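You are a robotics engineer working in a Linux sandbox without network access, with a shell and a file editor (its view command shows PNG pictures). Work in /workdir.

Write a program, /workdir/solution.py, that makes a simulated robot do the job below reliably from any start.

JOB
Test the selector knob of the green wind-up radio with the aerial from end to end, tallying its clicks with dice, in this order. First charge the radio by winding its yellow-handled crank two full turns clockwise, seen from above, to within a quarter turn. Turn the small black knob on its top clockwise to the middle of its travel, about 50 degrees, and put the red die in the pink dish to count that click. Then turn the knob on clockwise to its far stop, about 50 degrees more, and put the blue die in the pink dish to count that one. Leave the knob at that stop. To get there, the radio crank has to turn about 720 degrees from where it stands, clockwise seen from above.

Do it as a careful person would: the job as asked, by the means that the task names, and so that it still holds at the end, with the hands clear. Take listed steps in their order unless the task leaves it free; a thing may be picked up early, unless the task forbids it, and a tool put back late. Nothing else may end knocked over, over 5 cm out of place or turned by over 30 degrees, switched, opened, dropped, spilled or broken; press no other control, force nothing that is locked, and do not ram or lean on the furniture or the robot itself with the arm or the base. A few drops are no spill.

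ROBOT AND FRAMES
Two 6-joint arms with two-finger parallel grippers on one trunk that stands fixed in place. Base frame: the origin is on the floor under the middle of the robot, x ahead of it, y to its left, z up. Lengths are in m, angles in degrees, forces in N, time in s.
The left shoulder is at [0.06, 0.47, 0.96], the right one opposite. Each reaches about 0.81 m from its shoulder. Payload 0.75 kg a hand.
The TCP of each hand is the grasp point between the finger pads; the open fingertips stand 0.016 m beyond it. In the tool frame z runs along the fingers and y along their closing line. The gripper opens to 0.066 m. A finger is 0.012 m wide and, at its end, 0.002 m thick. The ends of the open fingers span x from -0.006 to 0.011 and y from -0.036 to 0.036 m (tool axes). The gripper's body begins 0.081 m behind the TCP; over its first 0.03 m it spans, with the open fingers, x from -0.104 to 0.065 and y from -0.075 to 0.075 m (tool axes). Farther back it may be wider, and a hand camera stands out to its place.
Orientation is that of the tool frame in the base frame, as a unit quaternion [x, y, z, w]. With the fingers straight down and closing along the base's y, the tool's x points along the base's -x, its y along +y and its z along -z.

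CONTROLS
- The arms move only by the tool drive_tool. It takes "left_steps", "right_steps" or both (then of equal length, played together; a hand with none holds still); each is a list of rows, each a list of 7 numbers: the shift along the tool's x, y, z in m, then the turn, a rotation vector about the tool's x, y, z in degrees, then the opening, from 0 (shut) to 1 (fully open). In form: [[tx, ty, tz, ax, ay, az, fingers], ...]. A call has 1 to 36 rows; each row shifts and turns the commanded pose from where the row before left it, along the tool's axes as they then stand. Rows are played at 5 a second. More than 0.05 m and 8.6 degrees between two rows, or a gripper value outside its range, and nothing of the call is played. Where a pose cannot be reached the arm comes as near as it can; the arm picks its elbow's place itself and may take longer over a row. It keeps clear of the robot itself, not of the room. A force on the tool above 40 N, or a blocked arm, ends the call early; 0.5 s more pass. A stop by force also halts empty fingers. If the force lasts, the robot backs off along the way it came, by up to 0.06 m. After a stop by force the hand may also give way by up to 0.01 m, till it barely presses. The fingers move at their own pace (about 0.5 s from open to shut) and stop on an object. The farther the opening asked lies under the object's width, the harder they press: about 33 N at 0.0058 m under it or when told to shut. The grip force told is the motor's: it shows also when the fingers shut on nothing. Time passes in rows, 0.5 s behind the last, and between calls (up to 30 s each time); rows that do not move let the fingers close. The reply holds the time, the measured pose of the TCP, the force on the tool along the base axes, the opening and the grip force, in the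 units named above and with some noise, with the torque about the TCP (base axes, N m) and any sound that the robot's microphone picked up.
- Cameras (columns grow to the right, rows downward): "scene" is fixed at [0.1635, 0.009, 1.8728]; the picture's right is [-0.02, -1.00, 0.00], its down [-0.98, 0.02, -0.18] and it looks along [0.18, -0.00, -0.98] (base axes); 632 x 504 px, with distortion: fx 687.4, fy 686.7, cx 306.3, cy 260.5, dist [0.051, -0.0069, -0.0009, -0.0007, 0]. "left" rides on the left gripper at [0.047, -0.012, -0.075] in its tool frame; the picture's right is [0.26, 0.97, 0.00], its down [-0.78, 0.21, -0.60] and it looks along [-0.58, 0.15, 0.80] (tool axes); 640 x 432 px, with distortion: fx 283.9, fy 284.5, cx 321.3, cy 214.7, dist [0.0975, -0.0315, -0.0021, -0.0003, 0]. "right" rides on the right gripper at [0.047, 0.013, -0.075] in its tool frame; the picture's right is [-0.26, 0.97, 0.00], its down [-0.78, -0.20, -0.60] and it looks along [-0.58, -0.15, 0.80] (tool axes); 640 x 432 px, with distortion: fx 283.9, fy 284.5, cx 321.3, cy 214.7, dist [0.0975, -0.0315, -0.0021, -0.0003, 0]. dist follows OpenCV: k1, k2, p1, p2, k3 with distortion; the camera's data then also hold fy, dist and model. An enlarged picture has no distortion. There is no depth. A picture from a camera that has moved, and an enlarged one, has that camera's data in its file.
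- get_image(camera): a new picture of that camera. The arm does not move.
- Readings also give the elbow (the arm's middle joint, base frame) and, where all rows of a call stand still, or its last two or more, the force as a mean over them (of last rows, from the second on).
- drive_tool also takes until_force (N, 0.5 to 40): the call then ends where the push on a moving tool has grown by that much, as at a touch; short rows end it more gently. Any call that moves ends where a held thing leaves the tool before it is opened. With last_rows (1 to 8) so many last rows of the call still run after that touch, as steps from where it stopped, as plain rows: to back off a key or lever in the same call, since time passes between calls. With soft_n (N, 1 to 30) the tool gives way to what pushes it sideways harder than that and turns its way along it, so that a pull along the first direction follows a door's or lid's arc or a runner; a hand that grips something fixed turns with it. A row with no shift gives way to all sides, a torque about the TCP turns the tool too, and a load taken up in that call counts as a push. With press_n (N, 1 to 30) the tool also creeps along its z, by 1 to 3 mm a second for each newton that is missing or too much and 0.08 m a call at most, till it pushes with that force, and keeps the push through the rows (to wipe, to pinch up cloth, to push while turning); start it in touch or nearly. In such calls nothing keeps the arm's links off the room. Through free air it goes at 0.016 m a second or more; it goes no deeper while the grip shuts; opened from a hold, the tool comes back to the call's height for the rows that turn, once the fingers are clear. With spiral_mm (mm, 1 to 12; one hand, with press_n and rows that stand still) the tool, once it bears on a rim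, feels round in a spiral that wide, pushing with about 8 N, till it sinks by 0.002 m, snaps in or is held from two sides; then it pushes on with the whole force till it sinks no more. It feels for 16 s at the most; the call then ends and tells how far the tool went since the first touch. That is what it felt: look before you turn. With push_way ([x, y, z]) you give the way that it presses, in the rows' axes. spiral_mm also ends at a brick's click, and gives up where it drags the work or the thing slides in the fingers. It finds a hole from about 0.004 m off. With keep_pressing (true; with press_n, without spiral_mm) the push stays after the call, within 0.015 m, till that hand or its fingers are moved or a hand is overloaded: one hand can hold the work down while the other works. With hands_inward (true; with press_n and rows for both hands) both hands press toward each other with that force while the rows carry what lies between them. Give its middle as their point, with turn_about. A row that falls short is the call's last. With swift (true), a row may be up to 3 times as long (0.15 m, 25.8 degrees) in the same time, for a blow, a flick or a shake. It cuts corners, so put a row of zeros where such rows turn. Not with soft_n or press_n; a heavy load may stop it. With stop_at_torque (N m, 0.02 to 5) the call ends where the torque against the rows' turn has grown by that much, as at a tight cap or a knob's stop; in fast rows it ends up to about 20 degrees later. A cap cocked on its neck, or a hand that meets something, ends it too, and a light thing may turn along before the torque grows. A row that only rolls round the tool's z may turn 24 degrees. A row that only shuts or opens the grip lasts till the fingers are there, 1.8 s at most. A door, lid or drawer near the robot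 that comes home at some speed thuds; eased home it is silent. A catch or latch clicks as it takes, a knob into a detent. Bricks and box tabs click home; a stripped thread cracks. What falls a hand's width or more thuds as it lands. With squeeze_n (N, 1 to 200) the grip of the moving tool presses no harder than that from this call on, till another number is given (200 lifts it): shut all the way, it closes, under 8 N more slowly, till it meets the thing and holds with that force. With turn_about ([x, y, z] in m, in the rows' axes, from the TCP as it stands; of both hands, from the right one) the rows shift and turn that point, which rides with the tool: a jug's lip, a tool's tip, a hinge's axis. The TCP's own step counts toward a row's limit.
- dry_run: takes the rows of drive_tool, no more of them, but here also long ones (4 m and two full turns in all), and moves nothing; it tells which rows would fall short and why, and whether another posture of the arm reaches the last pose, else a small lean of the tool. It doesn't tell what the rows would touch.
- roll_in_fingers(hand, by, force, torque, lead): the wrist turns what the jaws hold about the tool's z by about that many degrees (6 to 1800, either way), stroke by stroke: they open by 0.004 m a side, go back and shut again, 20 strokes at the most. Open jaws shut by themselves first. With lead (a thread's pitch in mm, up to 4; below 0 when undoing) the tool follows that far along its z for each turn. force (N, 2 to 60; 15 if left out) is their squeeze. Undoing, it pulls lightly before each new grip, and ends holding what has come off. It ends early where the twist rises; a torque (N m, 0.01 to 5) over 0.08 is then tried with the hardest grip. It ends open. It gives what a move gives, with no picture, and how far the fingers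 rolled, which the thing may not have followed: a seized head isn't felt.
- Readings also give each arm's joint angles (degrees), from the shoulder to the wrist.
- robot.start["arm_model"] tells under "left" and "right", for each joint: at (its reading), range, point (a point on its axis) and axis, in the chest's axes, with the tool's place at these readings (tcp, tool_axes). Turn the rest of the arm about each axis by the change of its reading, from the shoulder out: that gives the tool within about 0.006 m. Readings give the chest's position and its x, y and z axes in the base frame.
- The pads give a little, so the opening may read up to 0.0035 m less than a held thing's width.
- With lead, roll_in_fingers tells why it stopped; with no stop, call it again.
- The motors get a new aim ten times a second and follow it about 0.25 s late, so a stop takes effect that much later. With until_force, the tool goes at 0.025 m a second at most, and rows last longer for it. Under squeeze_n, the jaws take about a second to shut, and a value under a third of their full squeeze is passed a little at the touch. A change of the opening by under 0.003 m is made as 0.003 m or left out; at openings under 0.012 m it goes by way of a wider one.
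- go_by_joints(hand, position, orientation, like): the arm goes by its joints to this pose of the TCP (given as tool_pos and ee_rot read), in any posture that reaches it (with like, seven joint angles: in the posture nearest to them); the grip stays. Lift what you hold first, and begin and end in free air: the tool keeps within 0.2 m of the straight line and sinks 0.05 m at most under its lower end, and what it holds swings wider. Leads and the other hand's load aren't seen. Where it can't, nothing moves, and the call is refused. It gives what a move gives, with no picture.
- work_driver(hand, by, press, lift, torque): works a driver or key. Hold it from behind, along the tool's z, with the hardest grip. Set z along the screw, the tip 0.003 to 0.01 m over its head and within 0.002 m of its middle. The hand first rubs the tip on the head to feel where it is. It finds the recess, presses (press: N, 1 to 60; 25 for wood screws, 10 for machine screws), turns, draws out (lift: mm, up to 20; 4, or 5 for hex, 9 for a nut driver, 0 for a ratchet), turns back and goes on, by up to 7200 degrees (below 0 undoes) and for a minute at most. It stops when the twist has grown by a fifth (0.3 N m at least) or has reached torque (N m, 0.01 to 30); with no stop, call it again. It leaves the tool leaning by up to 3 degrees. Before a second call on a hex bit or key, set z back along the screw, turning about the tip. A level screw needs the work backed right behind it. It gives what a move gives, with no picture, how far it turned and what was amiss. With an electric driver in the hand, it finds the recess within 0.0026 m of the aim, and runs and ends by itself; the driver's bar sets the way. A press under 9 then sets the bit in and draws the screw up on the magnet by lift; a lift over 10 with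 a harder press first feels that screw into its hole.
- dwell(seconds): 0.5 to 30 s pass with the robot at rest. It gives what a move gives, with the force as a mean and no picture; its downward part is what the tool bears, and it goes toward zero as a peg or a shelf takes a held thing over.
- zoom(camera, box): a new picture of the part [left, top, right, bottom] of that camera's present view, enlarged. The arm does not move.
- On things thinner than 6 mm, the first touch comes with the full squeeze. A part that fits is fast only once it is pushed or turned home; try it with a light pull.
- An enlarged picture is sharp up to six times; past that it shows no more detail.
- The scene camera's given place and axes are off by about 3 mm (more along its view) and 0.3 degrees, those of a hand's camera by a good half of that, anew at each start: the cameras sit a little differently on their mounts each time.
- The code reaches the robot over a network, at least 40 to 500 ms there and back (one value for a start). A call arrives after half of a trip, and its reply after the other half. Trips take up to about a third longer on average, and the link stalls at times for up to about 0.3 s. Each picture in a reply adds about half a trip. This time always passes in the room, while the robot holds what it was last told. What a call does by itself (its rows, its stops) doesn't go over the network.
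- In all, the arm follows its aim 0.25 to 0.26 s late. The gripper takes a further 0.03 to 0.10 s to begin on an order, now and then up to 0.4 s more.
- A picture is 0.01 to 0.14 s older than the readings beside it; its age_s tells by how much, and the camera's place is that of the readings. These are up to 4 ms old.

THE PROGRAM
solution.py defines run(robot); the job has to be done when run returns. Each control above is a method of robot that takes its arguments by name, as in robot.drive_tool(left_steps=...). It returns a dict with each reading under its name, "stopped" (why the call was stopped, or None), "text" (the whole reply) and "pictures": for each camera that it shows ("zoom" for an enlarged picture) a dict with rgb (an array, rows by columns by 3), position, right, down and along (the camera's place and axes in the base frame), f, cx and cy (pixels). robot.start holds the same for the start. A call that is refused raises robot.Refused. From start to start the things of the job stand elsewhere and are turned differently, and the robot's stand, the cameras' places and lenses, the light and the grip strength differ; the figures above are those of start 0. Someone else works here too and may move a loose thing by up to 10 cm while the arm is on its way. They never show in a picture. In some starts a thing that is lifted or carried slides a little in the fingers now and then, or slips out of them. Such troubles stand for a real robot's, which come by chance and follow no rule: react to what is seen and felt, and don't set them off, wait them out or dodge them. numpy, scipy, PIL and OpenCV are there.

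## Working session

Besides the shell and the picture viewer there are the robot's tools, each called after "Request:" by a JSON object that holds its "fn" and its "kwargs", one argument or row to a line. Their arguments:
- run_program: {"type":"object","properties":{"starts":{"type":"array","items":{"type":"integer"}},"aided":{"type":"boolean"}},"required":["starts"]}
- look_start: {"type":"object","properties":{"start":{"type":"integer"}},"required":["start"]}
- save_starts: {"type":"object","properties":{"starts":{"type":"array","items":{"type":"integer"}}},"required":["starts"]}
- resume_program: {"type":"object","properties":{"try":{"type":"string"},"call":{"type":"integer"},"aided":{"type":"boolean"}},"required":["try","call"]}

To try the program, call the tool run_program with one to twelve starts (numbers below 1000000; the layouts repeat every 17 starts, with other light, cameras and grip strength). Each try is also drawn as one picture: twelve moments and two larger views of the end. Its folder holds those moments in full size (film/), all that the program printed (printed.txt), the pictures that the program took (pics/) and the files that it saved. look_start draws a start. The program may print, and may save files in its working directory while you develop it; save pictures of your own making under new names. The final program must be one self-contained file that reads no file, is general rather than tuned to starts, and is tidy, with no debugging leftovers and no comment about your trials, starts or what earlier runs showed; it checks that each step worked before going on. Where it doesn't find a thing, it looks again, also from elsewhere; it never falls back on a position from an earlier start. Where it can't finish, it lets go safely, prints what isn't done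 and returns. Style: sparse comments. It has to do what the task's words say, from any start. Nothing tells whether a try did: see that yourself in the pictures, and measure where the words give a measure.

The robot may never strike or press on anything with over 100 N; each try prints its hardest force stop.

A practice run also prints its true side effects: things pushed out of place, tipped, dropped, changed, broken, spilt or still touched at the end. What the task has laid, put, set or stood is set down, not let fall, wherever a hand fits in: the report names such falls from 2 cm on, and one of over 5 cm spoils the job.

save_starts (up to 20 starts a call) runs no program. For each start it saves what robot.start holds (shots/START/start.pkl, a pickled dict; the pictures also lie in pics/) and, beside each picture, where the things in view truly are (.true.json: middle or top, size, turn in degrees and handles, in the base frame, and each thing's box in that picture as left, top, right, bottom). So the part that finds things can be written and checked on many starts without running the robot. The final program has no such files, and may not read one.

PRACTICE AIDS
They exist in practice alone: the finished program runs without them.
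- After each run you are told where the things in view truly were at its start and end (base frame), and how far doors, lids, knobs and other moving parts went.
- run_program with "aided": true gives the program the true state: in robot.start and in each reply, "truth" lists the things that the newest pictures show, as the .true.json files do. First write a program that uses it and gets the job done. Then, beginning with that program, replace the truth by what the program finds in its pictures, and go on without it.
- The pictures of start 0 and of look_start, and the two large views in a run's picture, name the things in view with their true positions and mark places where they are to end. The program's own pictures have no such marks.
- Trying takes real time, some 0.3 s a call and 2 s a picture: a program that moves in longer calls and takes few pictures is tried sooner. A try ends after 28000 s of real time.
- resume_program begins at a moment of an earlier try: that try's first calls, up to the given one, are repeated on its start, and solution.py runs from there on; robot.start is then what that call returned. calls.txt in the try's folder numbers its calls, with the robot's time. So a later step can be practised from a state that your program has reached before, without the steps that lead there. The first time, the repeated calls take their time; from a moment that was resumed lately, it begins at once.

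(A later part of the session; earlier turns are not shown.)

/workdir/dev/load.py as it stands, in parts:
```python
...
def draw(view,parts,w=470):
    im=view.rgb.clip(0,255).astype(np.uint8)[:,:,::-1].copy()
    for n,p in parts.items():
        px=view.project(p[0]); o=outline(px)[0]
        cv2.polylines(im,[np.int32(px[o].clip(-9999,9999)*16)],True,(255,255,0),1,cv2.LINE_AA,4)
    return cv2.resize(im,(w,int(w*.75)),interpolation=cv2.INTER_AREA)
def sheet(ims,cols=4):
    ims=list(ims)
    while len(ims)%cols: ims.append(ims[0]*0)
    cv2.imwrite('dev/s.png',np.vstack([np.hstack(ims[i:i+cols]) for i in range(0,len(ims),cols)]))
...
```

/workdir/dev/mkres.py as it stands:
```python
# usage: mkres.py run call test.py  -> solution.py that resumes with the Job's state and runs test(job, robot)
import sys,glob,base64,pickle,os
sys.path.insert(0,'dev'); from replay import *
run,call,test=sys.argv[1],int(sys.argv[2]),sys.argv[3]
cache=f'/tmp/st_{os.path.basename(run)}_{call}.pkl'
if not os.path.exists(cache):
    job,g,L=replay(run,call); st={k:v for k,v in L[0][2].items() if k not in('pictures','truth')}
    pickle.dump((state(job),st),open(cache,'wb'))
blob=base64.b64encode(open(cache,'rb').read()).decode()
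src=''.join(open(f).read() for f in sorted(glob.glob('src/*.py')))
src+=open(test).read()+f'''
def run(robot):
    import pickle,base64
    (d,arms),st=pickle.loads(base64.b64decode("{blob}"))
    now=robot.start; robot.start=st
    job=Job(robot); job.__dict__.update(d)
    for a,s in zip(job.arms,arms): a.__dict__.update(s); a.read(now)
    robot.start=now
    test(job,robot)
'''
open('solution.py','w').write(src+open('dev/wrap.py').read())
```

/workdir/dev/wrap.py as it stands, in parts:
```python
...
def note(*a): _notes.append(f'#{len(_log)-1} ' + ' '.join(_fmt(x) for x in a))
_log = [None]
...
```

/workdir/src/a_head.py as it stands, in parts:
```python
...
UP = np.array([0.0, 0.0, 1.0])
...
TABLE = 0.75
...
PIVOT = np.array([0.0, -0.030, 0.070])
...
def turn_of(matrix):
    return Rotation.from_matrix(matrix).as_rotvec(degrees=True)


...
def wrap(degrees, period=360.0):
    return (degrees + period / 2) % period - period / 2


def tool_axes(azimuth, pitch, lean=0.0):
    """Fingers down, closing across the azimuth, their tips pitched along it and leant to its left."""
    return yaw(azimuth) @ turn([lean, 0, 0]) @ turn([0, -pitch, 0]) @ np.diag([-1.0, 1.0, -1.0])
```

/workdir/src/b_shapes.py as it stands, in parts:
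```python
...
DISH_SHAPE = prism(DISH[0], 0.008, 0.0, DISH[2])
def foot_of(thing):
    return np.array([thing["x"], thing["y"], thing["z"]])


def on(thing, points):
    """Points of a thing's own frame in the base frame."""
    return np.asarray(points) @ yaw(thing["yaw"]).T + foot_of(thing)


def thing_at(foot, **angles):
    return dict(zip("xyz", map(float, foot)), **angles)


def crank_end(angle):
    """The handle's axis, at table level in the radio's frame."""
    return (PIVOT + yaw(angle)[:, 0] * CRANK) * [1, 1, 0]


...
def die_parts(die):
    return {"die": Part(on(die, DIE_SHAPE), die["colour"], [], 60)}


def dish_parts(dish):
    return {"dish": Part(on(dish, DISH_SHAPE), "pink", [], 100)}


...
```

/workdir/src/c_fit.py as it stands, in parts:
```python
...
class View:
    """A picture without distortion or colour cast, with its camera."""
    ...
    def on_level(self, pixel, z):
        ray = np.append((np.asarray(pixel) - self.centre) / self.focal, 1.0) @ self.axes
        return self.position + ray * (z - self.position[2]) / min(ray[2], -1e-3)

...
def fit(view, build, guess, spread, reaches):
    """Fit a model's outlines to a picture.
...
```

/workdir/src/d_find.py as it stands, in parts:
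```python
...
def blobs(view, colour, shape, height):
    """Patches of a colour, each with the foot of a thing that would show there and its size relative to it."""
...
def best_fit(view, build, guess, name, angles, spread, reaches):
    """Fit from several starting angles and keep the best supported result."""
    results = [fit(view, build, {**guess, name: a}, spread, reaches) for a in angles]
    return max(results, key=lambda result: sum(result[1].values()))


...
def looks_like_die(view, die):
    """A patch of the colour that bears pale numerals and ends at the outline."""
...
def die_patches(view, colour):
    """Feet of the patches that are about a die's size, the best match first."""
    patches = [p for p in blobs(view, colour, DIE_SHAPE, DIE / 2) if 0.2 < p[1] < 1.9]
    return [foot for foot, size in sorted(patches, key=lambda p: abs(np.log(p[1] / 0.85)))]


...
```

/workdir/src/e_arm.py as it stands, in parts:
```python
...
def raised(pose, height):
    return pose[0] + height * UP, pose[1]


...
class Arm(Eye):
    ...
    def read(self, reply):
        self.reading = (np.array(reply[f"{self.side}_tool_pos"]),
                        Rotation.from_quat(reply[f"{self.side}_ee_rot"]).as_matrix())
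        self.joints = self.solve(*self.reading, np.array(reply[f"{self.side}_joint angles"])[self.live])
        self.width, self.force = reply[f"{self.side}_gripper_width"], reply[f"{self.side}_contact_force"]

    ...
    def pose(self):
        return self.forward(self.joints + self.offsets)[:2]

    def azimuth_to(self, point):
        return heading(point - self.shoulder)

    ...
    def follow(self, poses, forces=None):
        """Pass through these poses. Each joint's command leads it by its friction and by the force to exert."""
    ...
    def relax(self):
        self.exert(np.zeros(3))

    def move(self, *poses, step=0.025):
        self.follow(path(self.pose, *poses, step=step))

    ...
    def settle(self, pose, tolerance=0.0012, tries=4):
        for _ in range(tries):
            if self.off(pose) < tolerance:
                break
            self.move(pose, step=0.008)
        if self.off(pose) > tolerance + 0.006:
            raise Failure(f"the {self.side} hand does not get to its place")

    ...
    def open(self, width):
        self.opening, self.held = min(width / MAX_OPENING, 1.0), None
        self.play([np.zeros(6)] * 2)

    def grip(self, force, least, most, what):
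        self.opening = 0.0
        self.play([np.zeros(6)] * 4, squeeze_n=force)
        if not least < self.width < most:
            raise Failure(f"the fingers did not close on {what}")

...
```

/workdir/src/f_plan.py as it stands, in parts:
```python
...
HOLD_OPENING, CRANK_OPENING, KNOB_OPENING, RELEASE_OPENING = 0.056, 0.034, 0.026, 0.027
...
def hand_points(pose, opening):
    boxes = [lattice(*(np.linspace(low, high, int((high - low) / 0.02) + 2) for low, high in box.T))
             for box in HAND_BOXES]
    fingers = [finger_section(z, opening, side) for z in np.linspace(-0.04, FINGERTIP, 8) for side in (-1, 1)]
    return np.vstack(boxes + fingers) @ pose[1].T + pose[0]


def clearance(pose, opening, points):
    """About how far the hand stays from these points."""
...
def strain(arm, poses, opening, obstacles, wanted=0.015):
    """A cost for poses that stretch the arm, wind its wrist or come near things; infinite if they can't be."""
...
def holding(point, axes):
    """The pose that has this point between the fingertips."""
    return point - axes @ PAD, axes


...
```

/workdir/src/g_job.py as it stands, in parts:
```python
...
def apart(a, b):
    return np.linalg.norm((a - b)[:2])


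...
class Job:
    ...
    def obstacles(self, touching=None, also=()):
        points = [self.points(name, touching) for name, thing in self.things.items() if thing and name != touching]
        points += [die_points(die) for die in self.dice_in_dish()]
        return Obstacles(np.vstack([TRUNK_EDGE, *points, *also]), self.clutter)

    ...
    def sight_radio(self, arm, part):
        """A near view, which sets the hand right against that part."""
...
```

View /workdir/dev/s.png

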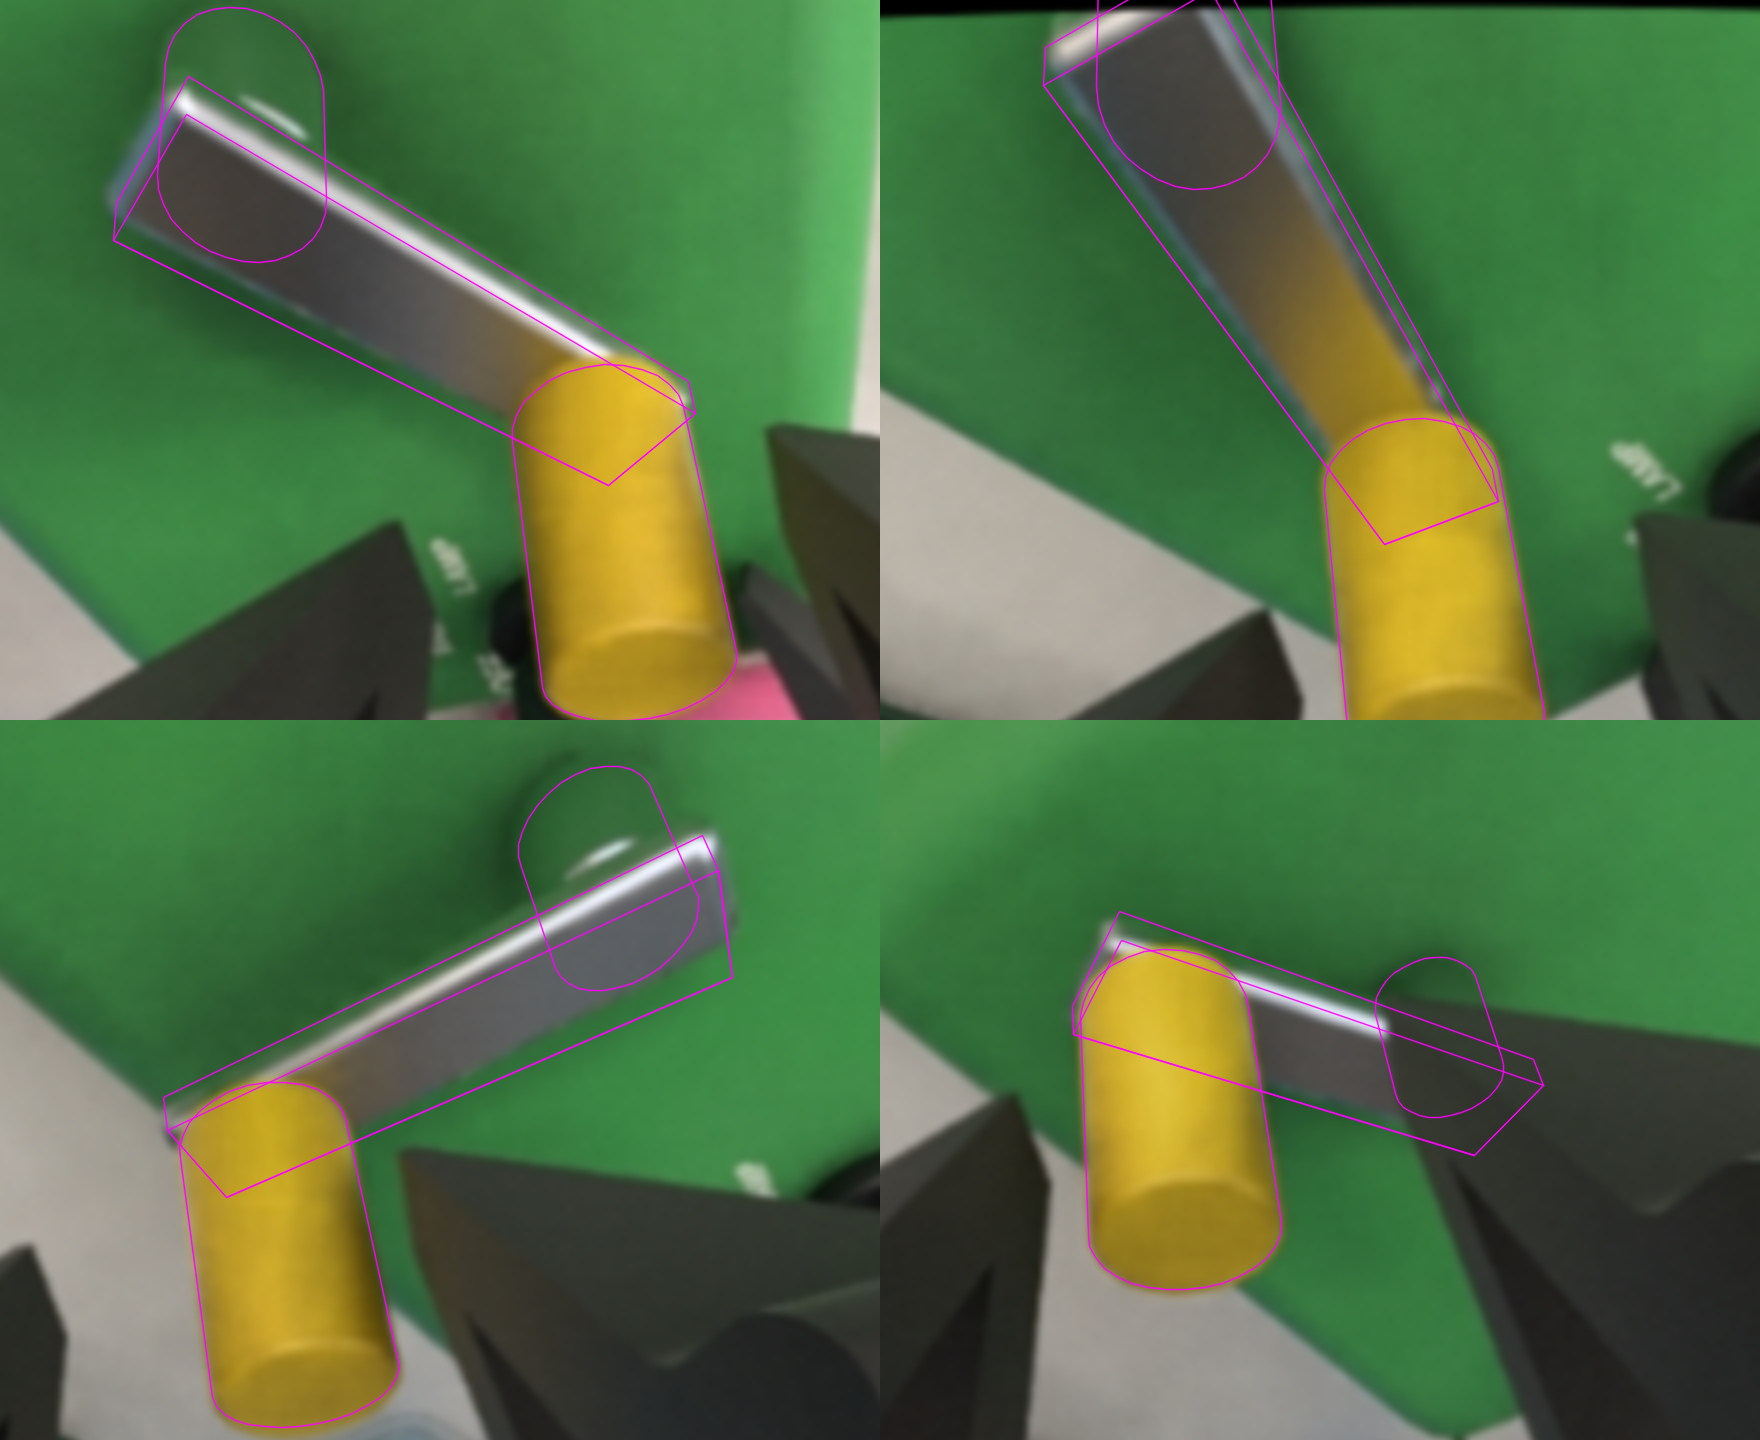

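```bash
cd /workdir && cat > dev/sv.py <<'E'
exec(open('dev/load.py').read())
L=pickle.load(open('runs/012_start0/log.pkl','rb'))
ims=[]
for n0 in (209,228,266,285):
    while L[n0][0]!='get_image': n0+=1
    whole=View(L[n0][2]['pictures']['scene']); print(n0,whole.gains)
    n=n0+1
    class E:
        level_spread=.002
        def closeup(s,p,r): return s.v
    e=E()
    foot=[p for p in blobs(whole,'pink',DISH_SHAPE,.015) if .4<p[1]<1.5]; print(' pink',foot)
    v=View(L[n+1][2]['pictures']['zoom'],whole.gains)
    for a in (0,30,60):
        d,s=fit(v,dish_parts,thing_at(foot[0][0],yaw=a),dict(x=0.01, y=0.01, z=.002, yaw=20),(0.02, 0.012, 0.006, 0.003, 0.002)); print('  dish',a,foot_of(d),d['yaw'],s)
    ims.append(draw(v,dish_parts(d)))
    print(' blue',die_patches(whole,'blue'))
    while L[n][0]=='zoom':
        v=View(L[n][2]['pictures']['zoom'],whole.gains); c=v.on_level(v.size/2,TABLE+.009)
        if apart(c,np.array([.341,.103,0]))<.01:
            d,s=best_fit(v,die_parts,thing_at(die_patches(whole,'blue')[0],colour='blue'),'yaw',(0,30,60),dict(x=0.005, y=0.005, z=.002, yaw=20), (0.005, 0.003, 0.002, 0.0015)); print('  die',foot_of(d),d['yaw'],s,looks_like_die(v,d)); ims.append(draw(v,die_parts(d)))
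        n+=1
sheet(ims,4)
E
python3 dev/sv.py
```

```text
209 [0.9189 1.     1.1067]
 pink [(array([0.5354, 0.1515, 0.75  ]), 0.9566631521445219)]
  dish 0 [0.5354 0.1515 0.75  ] 0.0 {'dish': np.float64(0.0)}
  dish 30 [0.5354 0.1515 0.75  ] 30.0 {'dish': np.float64(0.0)}
  dish 60 [0.5354 0.1515 0.75  ] 60.0 {'dish': np.float64(0.0)}
 blue [array([0.3412, 0.1054, 0.75  ]), array([0.742 , 0.0903, 0.75  ]), array([ 0.7982, -0.5306,  0.75  ]), array([ 0.5319, -0.3173,  0.75  ]), array([ 0.5305, -0.4393,  0.75  ])]
  die [0.3419 0.1058 0.7499] 44.691065639880335 {'die': np.float64(0.5166666666666667)} True
228 [0.9183 1.     1.1057]
 pink [(array([0.5356, 0.1516, 0.75  ]), 0.9611280284938214)]
  dish 0 [0.5356 0.1516 0.75  ] 0.0 {'dish': np.float64(0.0)}
  dish 30 [0.5356 0.1516 0.75  ] 30.0 {'dish': np.float64(0.0)}
  dish 60 [0.5356 0.1516 0.75  ] 60.0 {'dish': np.float64(0.0)}
 blue [array([0.341 , 0.1055, 0.75  ]), array([0.742 , 0.0903, 0.75  ]), array([ 0.7983, -0.5303,  0.75  ]), array([ 0.5319, -0.3173,  0.75  ]), array([ 0.5305, -0.4393,  0.75  ])]
  die [0.3397 0.1045 0.7497] 46.256535934956446 {'die': np.float64(0.6833333333333333)} True
266 [0.919 1.    1.105]
 pink [(array([0.5356, 0.1516, 0.75  ]), 0.9594386221509406)]
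  dish 0 [0.5356 0.1516 0.75  ] 0.0 {'dish': np.float64(0.0)}
  dish 30 [0.5356 0.1516 0.75  ] 30.0 {'dish': np.float64(0.0)}
  dish 60 [0.5356 0.1516 0.75  ] 60.0 {'dish': np.float64(0.0)}
 blue [array([0.341 , 0.1054, 0.75  ]), array([0.742 , 0.0902, 0.75  ]), array([ 0.7983, -0.5308,  0.75  ]), array([ 0.5319, -0.3173,  0.75  ]), array([ 0.5306, -0.4395,  0.75  ])]
  die [0.3419 0.1057 0.7499] 45.03971547261218 {'die': np.float64(0.5333333333333333)} True
285 [0.9188 1.     1.1053]
 pink [(array([0.5355, 0.1516, 0.75  ]), 0.957580616034194)]
  dish 0 [0.5355 0.1516 0.75  ] 0.0 {'dish': np.float64(0.0)}
  dish 30 [0.5355 0.1516 0.75  ] 30.0 {'dish': np.float64(0.0)}
  dish 60 [0.5355 0.1516 0.75  ] 60.0 {'dish': np.float64(0.0)}
 blue [array([0.341 , 0.1055, 0.75  ]), array([0.742 , 0.0903, 0.75  ]), array([ 0.7984, -0.5303,  0.75  ]), array([ 0.5319, -0.3173,  0.75  ]), array([ 0.5305, -0.4393,  0.75  ])]
  die [0.3396 0.1045 0.7497] 43.99662355410767 {'die': np.float64(0.7833333333333333)} True
```

View /workdir/dev/s.png

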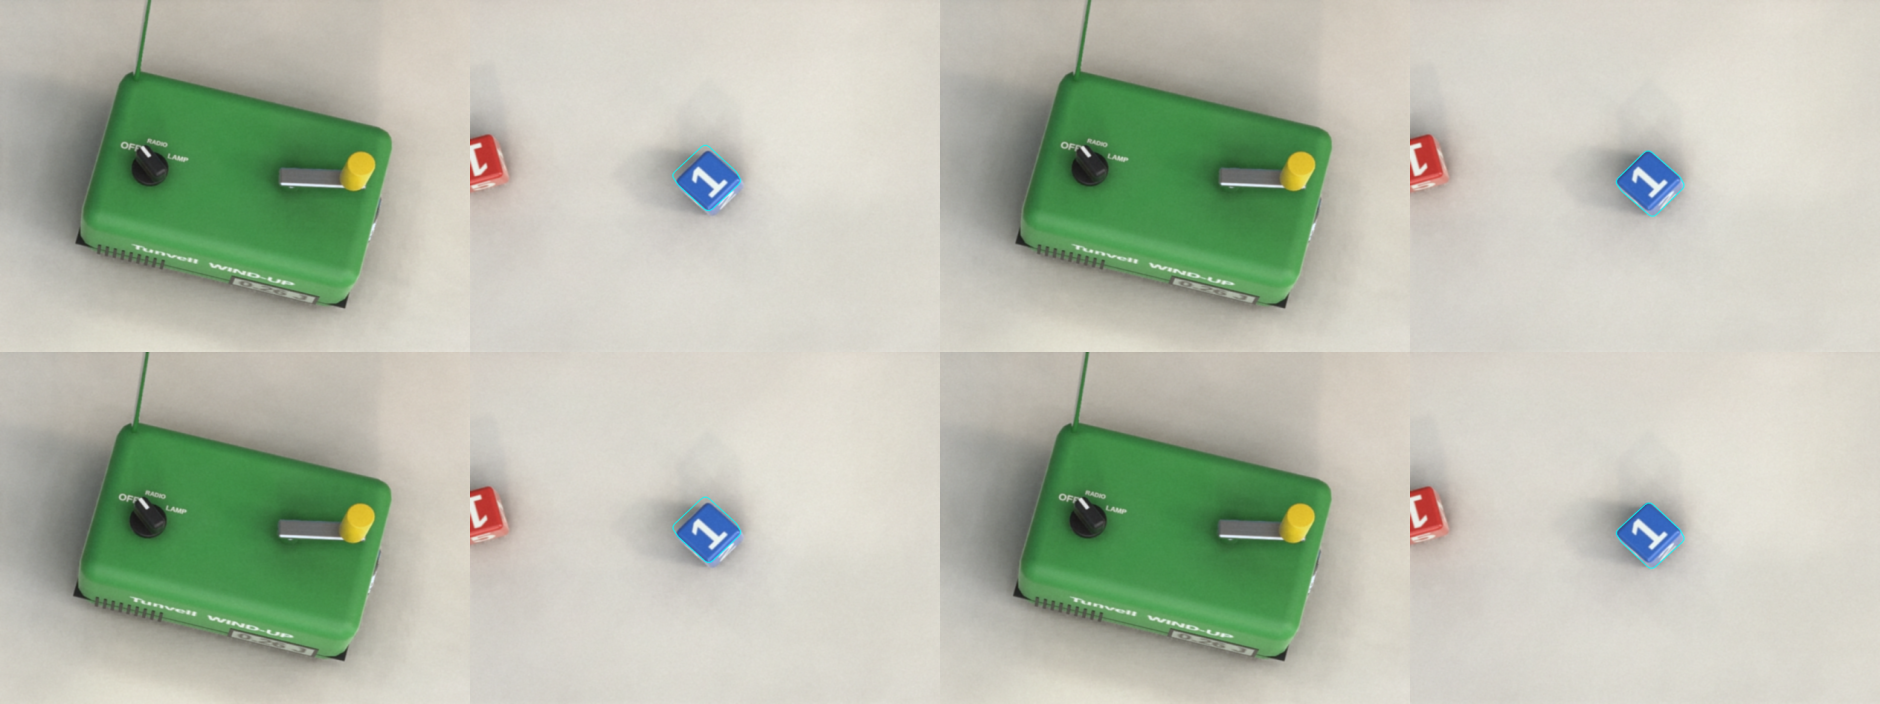

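```bash
cd /workdir && sed -i 's/v=View(L\[n+1\]\[2\]/v=View(L[n+2][2]/' dev/sv.py && python3 - <<'E'
import pickle
L=pickle.load(open('/workdir/runs/012_start0/log.pkl','rb'))
print([(i,L[i][0][0]) for i in range(283,296)])
E
python3 dev/sv.py | grep -v blue
```

```text
[(283, 'g'), (284, 'g'), (285, 'g'), (286, 'z'), (287, 'z'), (288, 'z'), (289, 'z'), (290, 'z'), (291, 'z'), (292, 'z'), (293, 'z'), (294, 'z'), (295, 'd')]
209 [0.9189 1.     1.1067]
 pink [(array([0.5354, 0.1515, 0.75  ]), 0.9566631521445219)]
  dish 0 [0.5346 0.1502 0.7476] -8.441124218855064 {'dish': np.float64(0.62)}
  dish 30 [0.5341 0.15   0.7479] -7.795281859168341 {'dish': np.float64(0.55)}
  dish 60 [0.5342 0.1499 0.7478] 82.18996199573536 {'dish': np.float64(0.52)}
  die [0.3419 0.1058 0.7499] 44.691065639880335 {'die': np.float64(0.5166666666666667)} True
228 [0.9183 1.     1.1057]
 pink [(array([0.5356, 0.1516, 0.75  ]), 0.9611280284938214)]
  dish 0 [0.5354 0.15   0.7484] -7.4437105045418095 {'dish': np.float64(0.6)}
  dish 30 [0.535  0.1502 0.7472] -8.137283830022504 {'dish': np.float64(0.64)}
  dish 60 [0.5338 0.1499 0.7483] 82.32656988805603 {'dish': np.float64(0.53)}
  die [0.3397 0.1045 0.7497] 46.256535934956446 {'die': np.float64(0.6833333333333333)} True
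266 [0.919 1.    1.105]
 pink [(array([0.5356, 0.1516, 0.75  ]), 0.9594386221509406)]
  dish 0 [0.5339 0.15   0.748 ] -7.783147291291625 {'dish': np.float64(0.55)}
  dish 30 [0.5338 0.15   0.7482] -7.650488881526641 {'dish': np.float64(0.53)}
  dish 60 [0.5345 0.1499 0.7477] 82.40209213205493 {'dish': np.float64(0.56)}
  die [0.3419 0.1057 0.7499] 45.03971547261218 {'die': np.float64(0.5333333333333333)} True
285 [0.9188 1.     1.1053]
 pink [(array([0.5355, 0.1516, 0.75  ]), 0.957580616034194)]
  dish 0 [0.535  0.1501 0.7476] -7.415075207340786 {'dish': np.float64(0.54)}
  dish 30 [0.534  0.15   0.7481] -8.024617917594341 {'dish': np.float64(0.5)}
  dish 60 [0.535  0.1498 0.7484] 82.10554777822438 {'dish': np.float64(0.39)}
  die [0.3396 0.1045 0.7497] 43.99662355410767 {'die': np.float64(0.7833333333333333)} True
```

View /workdir/dev/s.png

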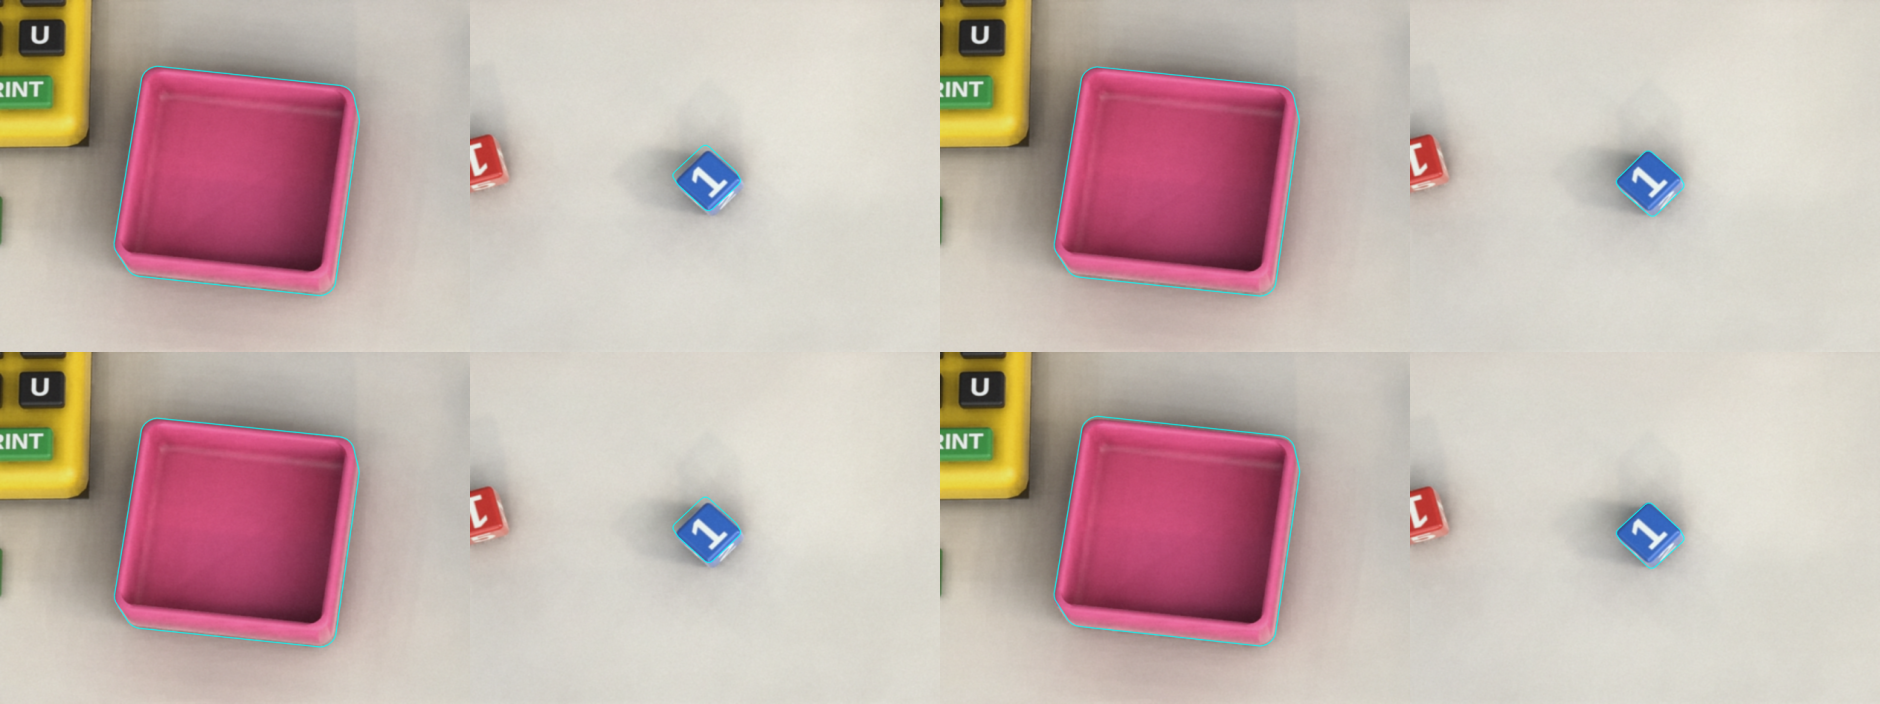

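```bash
cd /workdir && cat > dev/x2.py <<'E'

def tr():
    r=[x for x in _log if x and x[0]=='drive_tool'][-1][2]
    T={t['name']:t for t in r.get('truth',[])}; c=T['radio crank']
    return np.array([c['pivot'][0]*1000,c['pivot'][1]*1000,c['now']])
def at_bar(radio, angle, side, pitch):
    axes = tool_axes(radio['yaw'] + angle + 90 * side, pitch)
    return holding(on(radio, (crank_end(angle) + PIVOT * [1, 1, 0]) / 2 + 0.085 * UP) + 0.0035 * axes[:, 2], axes)
def test(job,robot):
    arm=job.right
    arm.open(0.066)
    arm.move(raised(arm.pose,0.03))
    for n in range(6):
        radio=job.radio; c=radio['crank']
        reach=arm.azimuth_to(on(radio,PIVOT))
        side=int(np.floor((reach+70-radio['yaw']-c)/90))%4
        swing=wrap(radio['yaw']+c+90*side-reach); sweep=min(swing+42,100)
        pitch=25
        ob=job.obstacles("handle",[hand_points(job.left.pose,HOLD_OPENING)])
        poses=[at_bar(radio,c-a,side,pitch) for a in np.linspace(0,sweep,6)]
        note('plan',side,swing,sweep,strain(arm,poses,0.066 if side%2 else 0.03,ob,0.022),[1000*clearance(p,0.066,ob.known) for p in poses])
        g=lambda: at_bar(job.radio,job.radio['crank'],side,pitch)
        arm.opening=1.0 if side%2 else 0.55
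        arm.move(raised(g(),0.04))
        job.sight_radio(arm,'handle')
        arm.move(raised(g(),0.01)); arm.settle(g(),0.0015,3)
        arm.grip(40,0.005,0.06,'bar')
        note('grip',arm.width*1000,tr())
        radio=job.radio; c=radio['crank']
        turns=np.linspace(0,sweep,int(sweep/6)+2)
        poses=[at_bar(radio,c-a,side,pitch) for a in turns]
        arm.follow(poses,[-min(i/3,1)*6*UP for i in range(1,len(poses)+1)])
        r=_log[-1][2]
        note('stroke',sweep,tr(),(arm.pose[0]-poses[-1][0])*1000,turn_of(arm.pose[1]@poses[-1][1].T),arm.width*1000,arm.force,r['right_ft_torque'],arm.aim-arm.joints-arm.bias)
        arm.relax(); arm.open(0.066 if side%2 else 0.036)
        job.things['radio']=dict(radio,crank=c-sweep+8)
        arm.move(raised(arm.pose,0.04))
E
python3 dev/mkres.py runs/012_start0 45 dev/x2.py
```

```text
(no output)
```

Request:
{"fn": "resume_program", "kwargs": {
  "try": "012_start0",
  "call": 45,
  "aided": true
}}

```text
start 0: the program ran to its end; ended at 228 s after 64 calls; force stops 0; side effects: crank radio is still touched; picture: runs/014_start0/film.png
truly, at the start (base frame, m): radio crank middle [0.55, -0.155, 0.843], turned to 0.0 degrees (shut 0.0, open 360.0); wind-up radio mode dial middle [0.538, -0.048, 0.829], turned to 0.0 degrees (shut 0.0, open 100.0); number die middle [0.35, 0.189, 0.759], turned 106.0 degrees; sweet dish middle [0.535, 0.149, 0.765], turned 172.0 degrees; number die middle [0.341, 0.103, 0.759], turned -44.0 degrees; tag printer print button middle [0.574, 0.252, 0.788], slid to -0.0 (shut 0.0, open 0.003); plastic drawer tag middle [0.52, 0.29, 0.753], turned -90.0 degrees; tag printer u button middle [0.602, 0.238, 0.788], slid to -0.0 (shut 0.0, open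 0.003); tag printer t button middle [0.602, 0.267, 0.788], slid to -0.0 (shut 0.0, open 0.003); tag printer s button middle [0.602, 0.296, 0.788], slid to -0.0 (shut 0.0, open 0.003); plastic drawer tag middle [0.52, 0.37, 0.753], turned -90.0 degrees; tag printer clear button middle [0.574, 0.368, 0.788], slid to -0.0 (shut 0.0, open 0.003); tag printer r button middle [0.602, 0.325, 0.788], slid to -0.0 (shut 0.0, open 0.003); tag printer k button middle [0.628, 0.238, 0.788], slid to -0.0 (shut 0.0, open 0.003); tag printer g button middle [0.628, 0.267, 0.788], slid to -0.0 (shut 0.0, open 0.003); tag printer o button middle [0.602, 0.354, 0.788], slid to -0.0 (shut 0.0, open 0.003)
truly, at the end (base frame, m): radio crank middle [0.551, -0.11, 0.843], turned to 549.5 degrees (shut 0.0, open 360.0); wind-up radio mode dial middle [0.537, -0.052, 0.829], turned to 0.0 degrees (shut 0.0, open 100.0); number die middle [0.35, 0.189, 0.759], turned 106.0 degrees; sweet dish middle [0.535, 0.149, 0.765], turned 172.0 degrees; number die middle [0.341, 0.103, 0.759], turned -44.0 degrees; wind-up radio middle [0.547, -0.104, 0.85], turned -92.0 degrees; counting coin bank zero button middle [0.695, 0.083, 0.851], slid to -0.0 (shut 0.0, open 0.003); card shuffler run button middle [0.767, -0.12, 0.853], slid to -0.0 (shut 0.0, open 0.003); badge blank middle [0.535, -0.32, 0.753], turned 22.0 degrees; counting coin bank middle [0.735, 0.12, 0.805], turned -90.0 degrees; shuffler drawer middle [0.789, -0.12, 0.764], slid to 0.0 (shut 0.0, open 0.105); card shuffler middle [0.805, -0.12, 0.806], turned -90.0 degrees; card shuffler battery cover middle [0.827, -0.12, 0.866], turned to -0.0 degrees (shut 0.0, open 110.0); tag printer u button middle [0.602, 0.238, 0.788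], slid to -0.0 (shut 0.0, open 0.003); counting coin bank battery cover middle [0.773, 0.12, 0.864], turned to -0.0 degrees (shut 0.0, open 110.0); tag printer k button middle [0.628, 0.238, 0.788], slid to -0.0 (shut 0.0, open 0.003)
truly, parts that move: radio crank turns from 0 (shut) to 360 (open) degrees: 0 at the start, 0 to 549.5 on the way, 549.5 at the end; wind-up radio mode dial turns from 0 (shut) to 100 (open) degrees: 0 at the start, 0 to 0 on the way, 0 at the end; tag printer print button slides from 0 (shut) to 3 (open) mm: -0 at the start, -0 to -0 on the way, -0 at the end; tag printer u button slides from 0 (shut) to 3 (open) mm: -0 at the start, -0 to -0 on the way, -0 at the end; tag printer t button slides from 0 (shut) to 3 (open) mm: -0 at the start, -0 to -0 on the way, -0 at the end; tag printer s button slides from 0 (shut) to 3 (open) mm: -0 at the start, -0 to -0 on the way, -0 at the end; tag printer clear button slides from 0 (shut) to 3 (open) mm: -0 at the start, -0 to -0 on the way, -0 at the end; tag printer r button slides from 0 (shut) to 3 (open) mm: -0 at the start, -0 to -0 on the way, -0 at the end
```

```bash
cd /workdir && cat $(ls -d runs/*|tail -1)/notes.txt | cut -c1-250
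```

```text
#1 TRUE [546.0 -132.0 -2.1 45.7 0.0]
#2 plan 2 8.5 50.5 6.1 [5.9 5.9 5.1 6.4 5.6 5.0]
#4 sight right {bo:0.76 ha:1.00 di:1.00 bl:0.25 po:0.00} [-0.6 -0.4 1.3 2.6 -2.7 -2.2] (551 -101 747 y-0.7 c-134.2 k48.4)
#9 grip 11.2 [545.0 -131.0 45.8]
#10 TRUE [545.0 -131.0 -2.1 93.5 0.0]
#10 stroke 50.5 [545.0 -131.0 93.5] [-0.3 -1.6 -2.3] [-0.9 0.5 0.5] 11.6 [-18.5 -18.8 12.1] [0.4 -0.2 0.5] [0.3 -0.3 -0.4 -0.3 -0.6 1.4]
#13 plan 3 57.9 99.9 6.5 [5.5 4.8 4.9 5.7 5.1 6.0]
#15 sight right {bo:0.86 ha:0.90 di:1.00 bl:0.75 po:0.79} [-0.8 -0.5 1.4 2.1 -2.4 -2.2] (551 -100 747 y-0.7 c-180.0 k48.4)
#18 grip 50.8 [546.0 -131.0 94.3]
#19 TRUE [544.0 -132.0 -2.8 186.4 0.0]
#19 stroke 99.9 [544.0 -132.0 186.4] [2.1 -7.4 -3.3] [-1.4 0.3 0.9] 50.5 [-17.8 -22.6 6.1] [0.1 -0.1 0.5] [0.9 -0.7 -1.3 0.2 -0.1 1.8]
#22 plan 0 52.6 94.6 6.8 [4.8 6.2 5.0 5.5 6.7 5.0]
#23 TRUE [544.0 -134.0 -2.8 186.4 0.0]
#24 sight right {bo:0.80 ha:0.85 di:0.71 bl:0.80 po:0.93} [-0.5 -0.5 1.3 1.8 -2.5 -2.1] (550 -102 747 y-0.7 c-276.4 k48.4)
#27 grip 11.2 [543.0 -134.0 185.7]
#28 TRUE [542.0 -134.0 -3.5 276.3 0.0]
#28 stroke 94.6 [542.0 -134.0 276.3] [0.3 -3.9 -1.4] [-1.6 0.8 1.4] 11.6 [-22.8 -22.3 10.6] [0.4 -0.1 0.6] [0.6 -0.6 -0.4 -0.3 -1.0 2.4]
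#31 plan 1 51.6 93.6 6.9 [5.5 5.3 5.1 4.9 5.7 5.6]
#33 sight right {bo:0.83 ha:0.97 di:1.00 bl:0.80 po:0.50} [-0.6 -0.4 1.2 1.8 -2.6 -2.2] (550 -102 747 y-1.3 c-369.2 k48.4)
#38 TRUE [544.0 -134.0 -2.8 276.7 0.0]
#38 grip 50.2 [544.0 -134.0 276.7]
#39 TRUE [544.0 -134.0 -2.8 369.3 0.0]
#39 stroke 93.6 [544.0 -134.0 369.3] [4.6 -6.0 4.2] [-0.3 -0.6 0.8] 50.5 [-13.5 -18.2 11.9] [0.4 -0.1 0.5] [0.8 0.5 -1.4 0.5 0.5 1.3]
#42 plan 2 49.2 91.2 6.1 [4.9 5.5 6.7 5.2 6.6 4.8]
#44 sight right {bo:0.95 ha:0.93 di:0.83 bl:0.79 po:0.57} [-0.3 -0.4 1.2 1.3 -2.7 -2.1] (549 -103 747 y-0.6 c-460.8 k48.4)
#49 grip 11.6 [545.0 -134.0 369.1]
#50 TRUE [545.0 -134.0 -2.1 460.4 0.0]
#50 stroke 91.2 [545.0 -134.0 460.4] [2.3 -2.2 3.4] [-0.3 0.2 0.5] 11.2 [-11.5 -15.5 9.8] [0.2 -0.0 0.5] [0.6 -0.2 -0.5 -0.2 -0.1 1.8]
#53 plan 3 50.9 92.9 6.4 [4.9 5.1 6.5 5.5 6.5 6.0]
#55 sight right {bo:0.89 ha:0.97 di:0.95 bl:0.83 po:1.00} [-0.6 -0.4 1.3 2.0 -2.4 -2.0] (550 -102 747 y-1.1 c-548.0 k48.4)
#60 grip 50.5 [545.0 -134.0 460.7]
#61 TRUE [545.0 -134.0 -2.8 549.2 0.0]
#61 stroke 92.9 [545.0 -134.0 549.2] [3.1 -5.7 0.0] [-0.9 0.1 1.2] 50.5 [-15.8 -19.7 7.1] [0.2 -0.0 0.6] [0.7 -0.3 -1.3 0.2 0.2 1.7]
```

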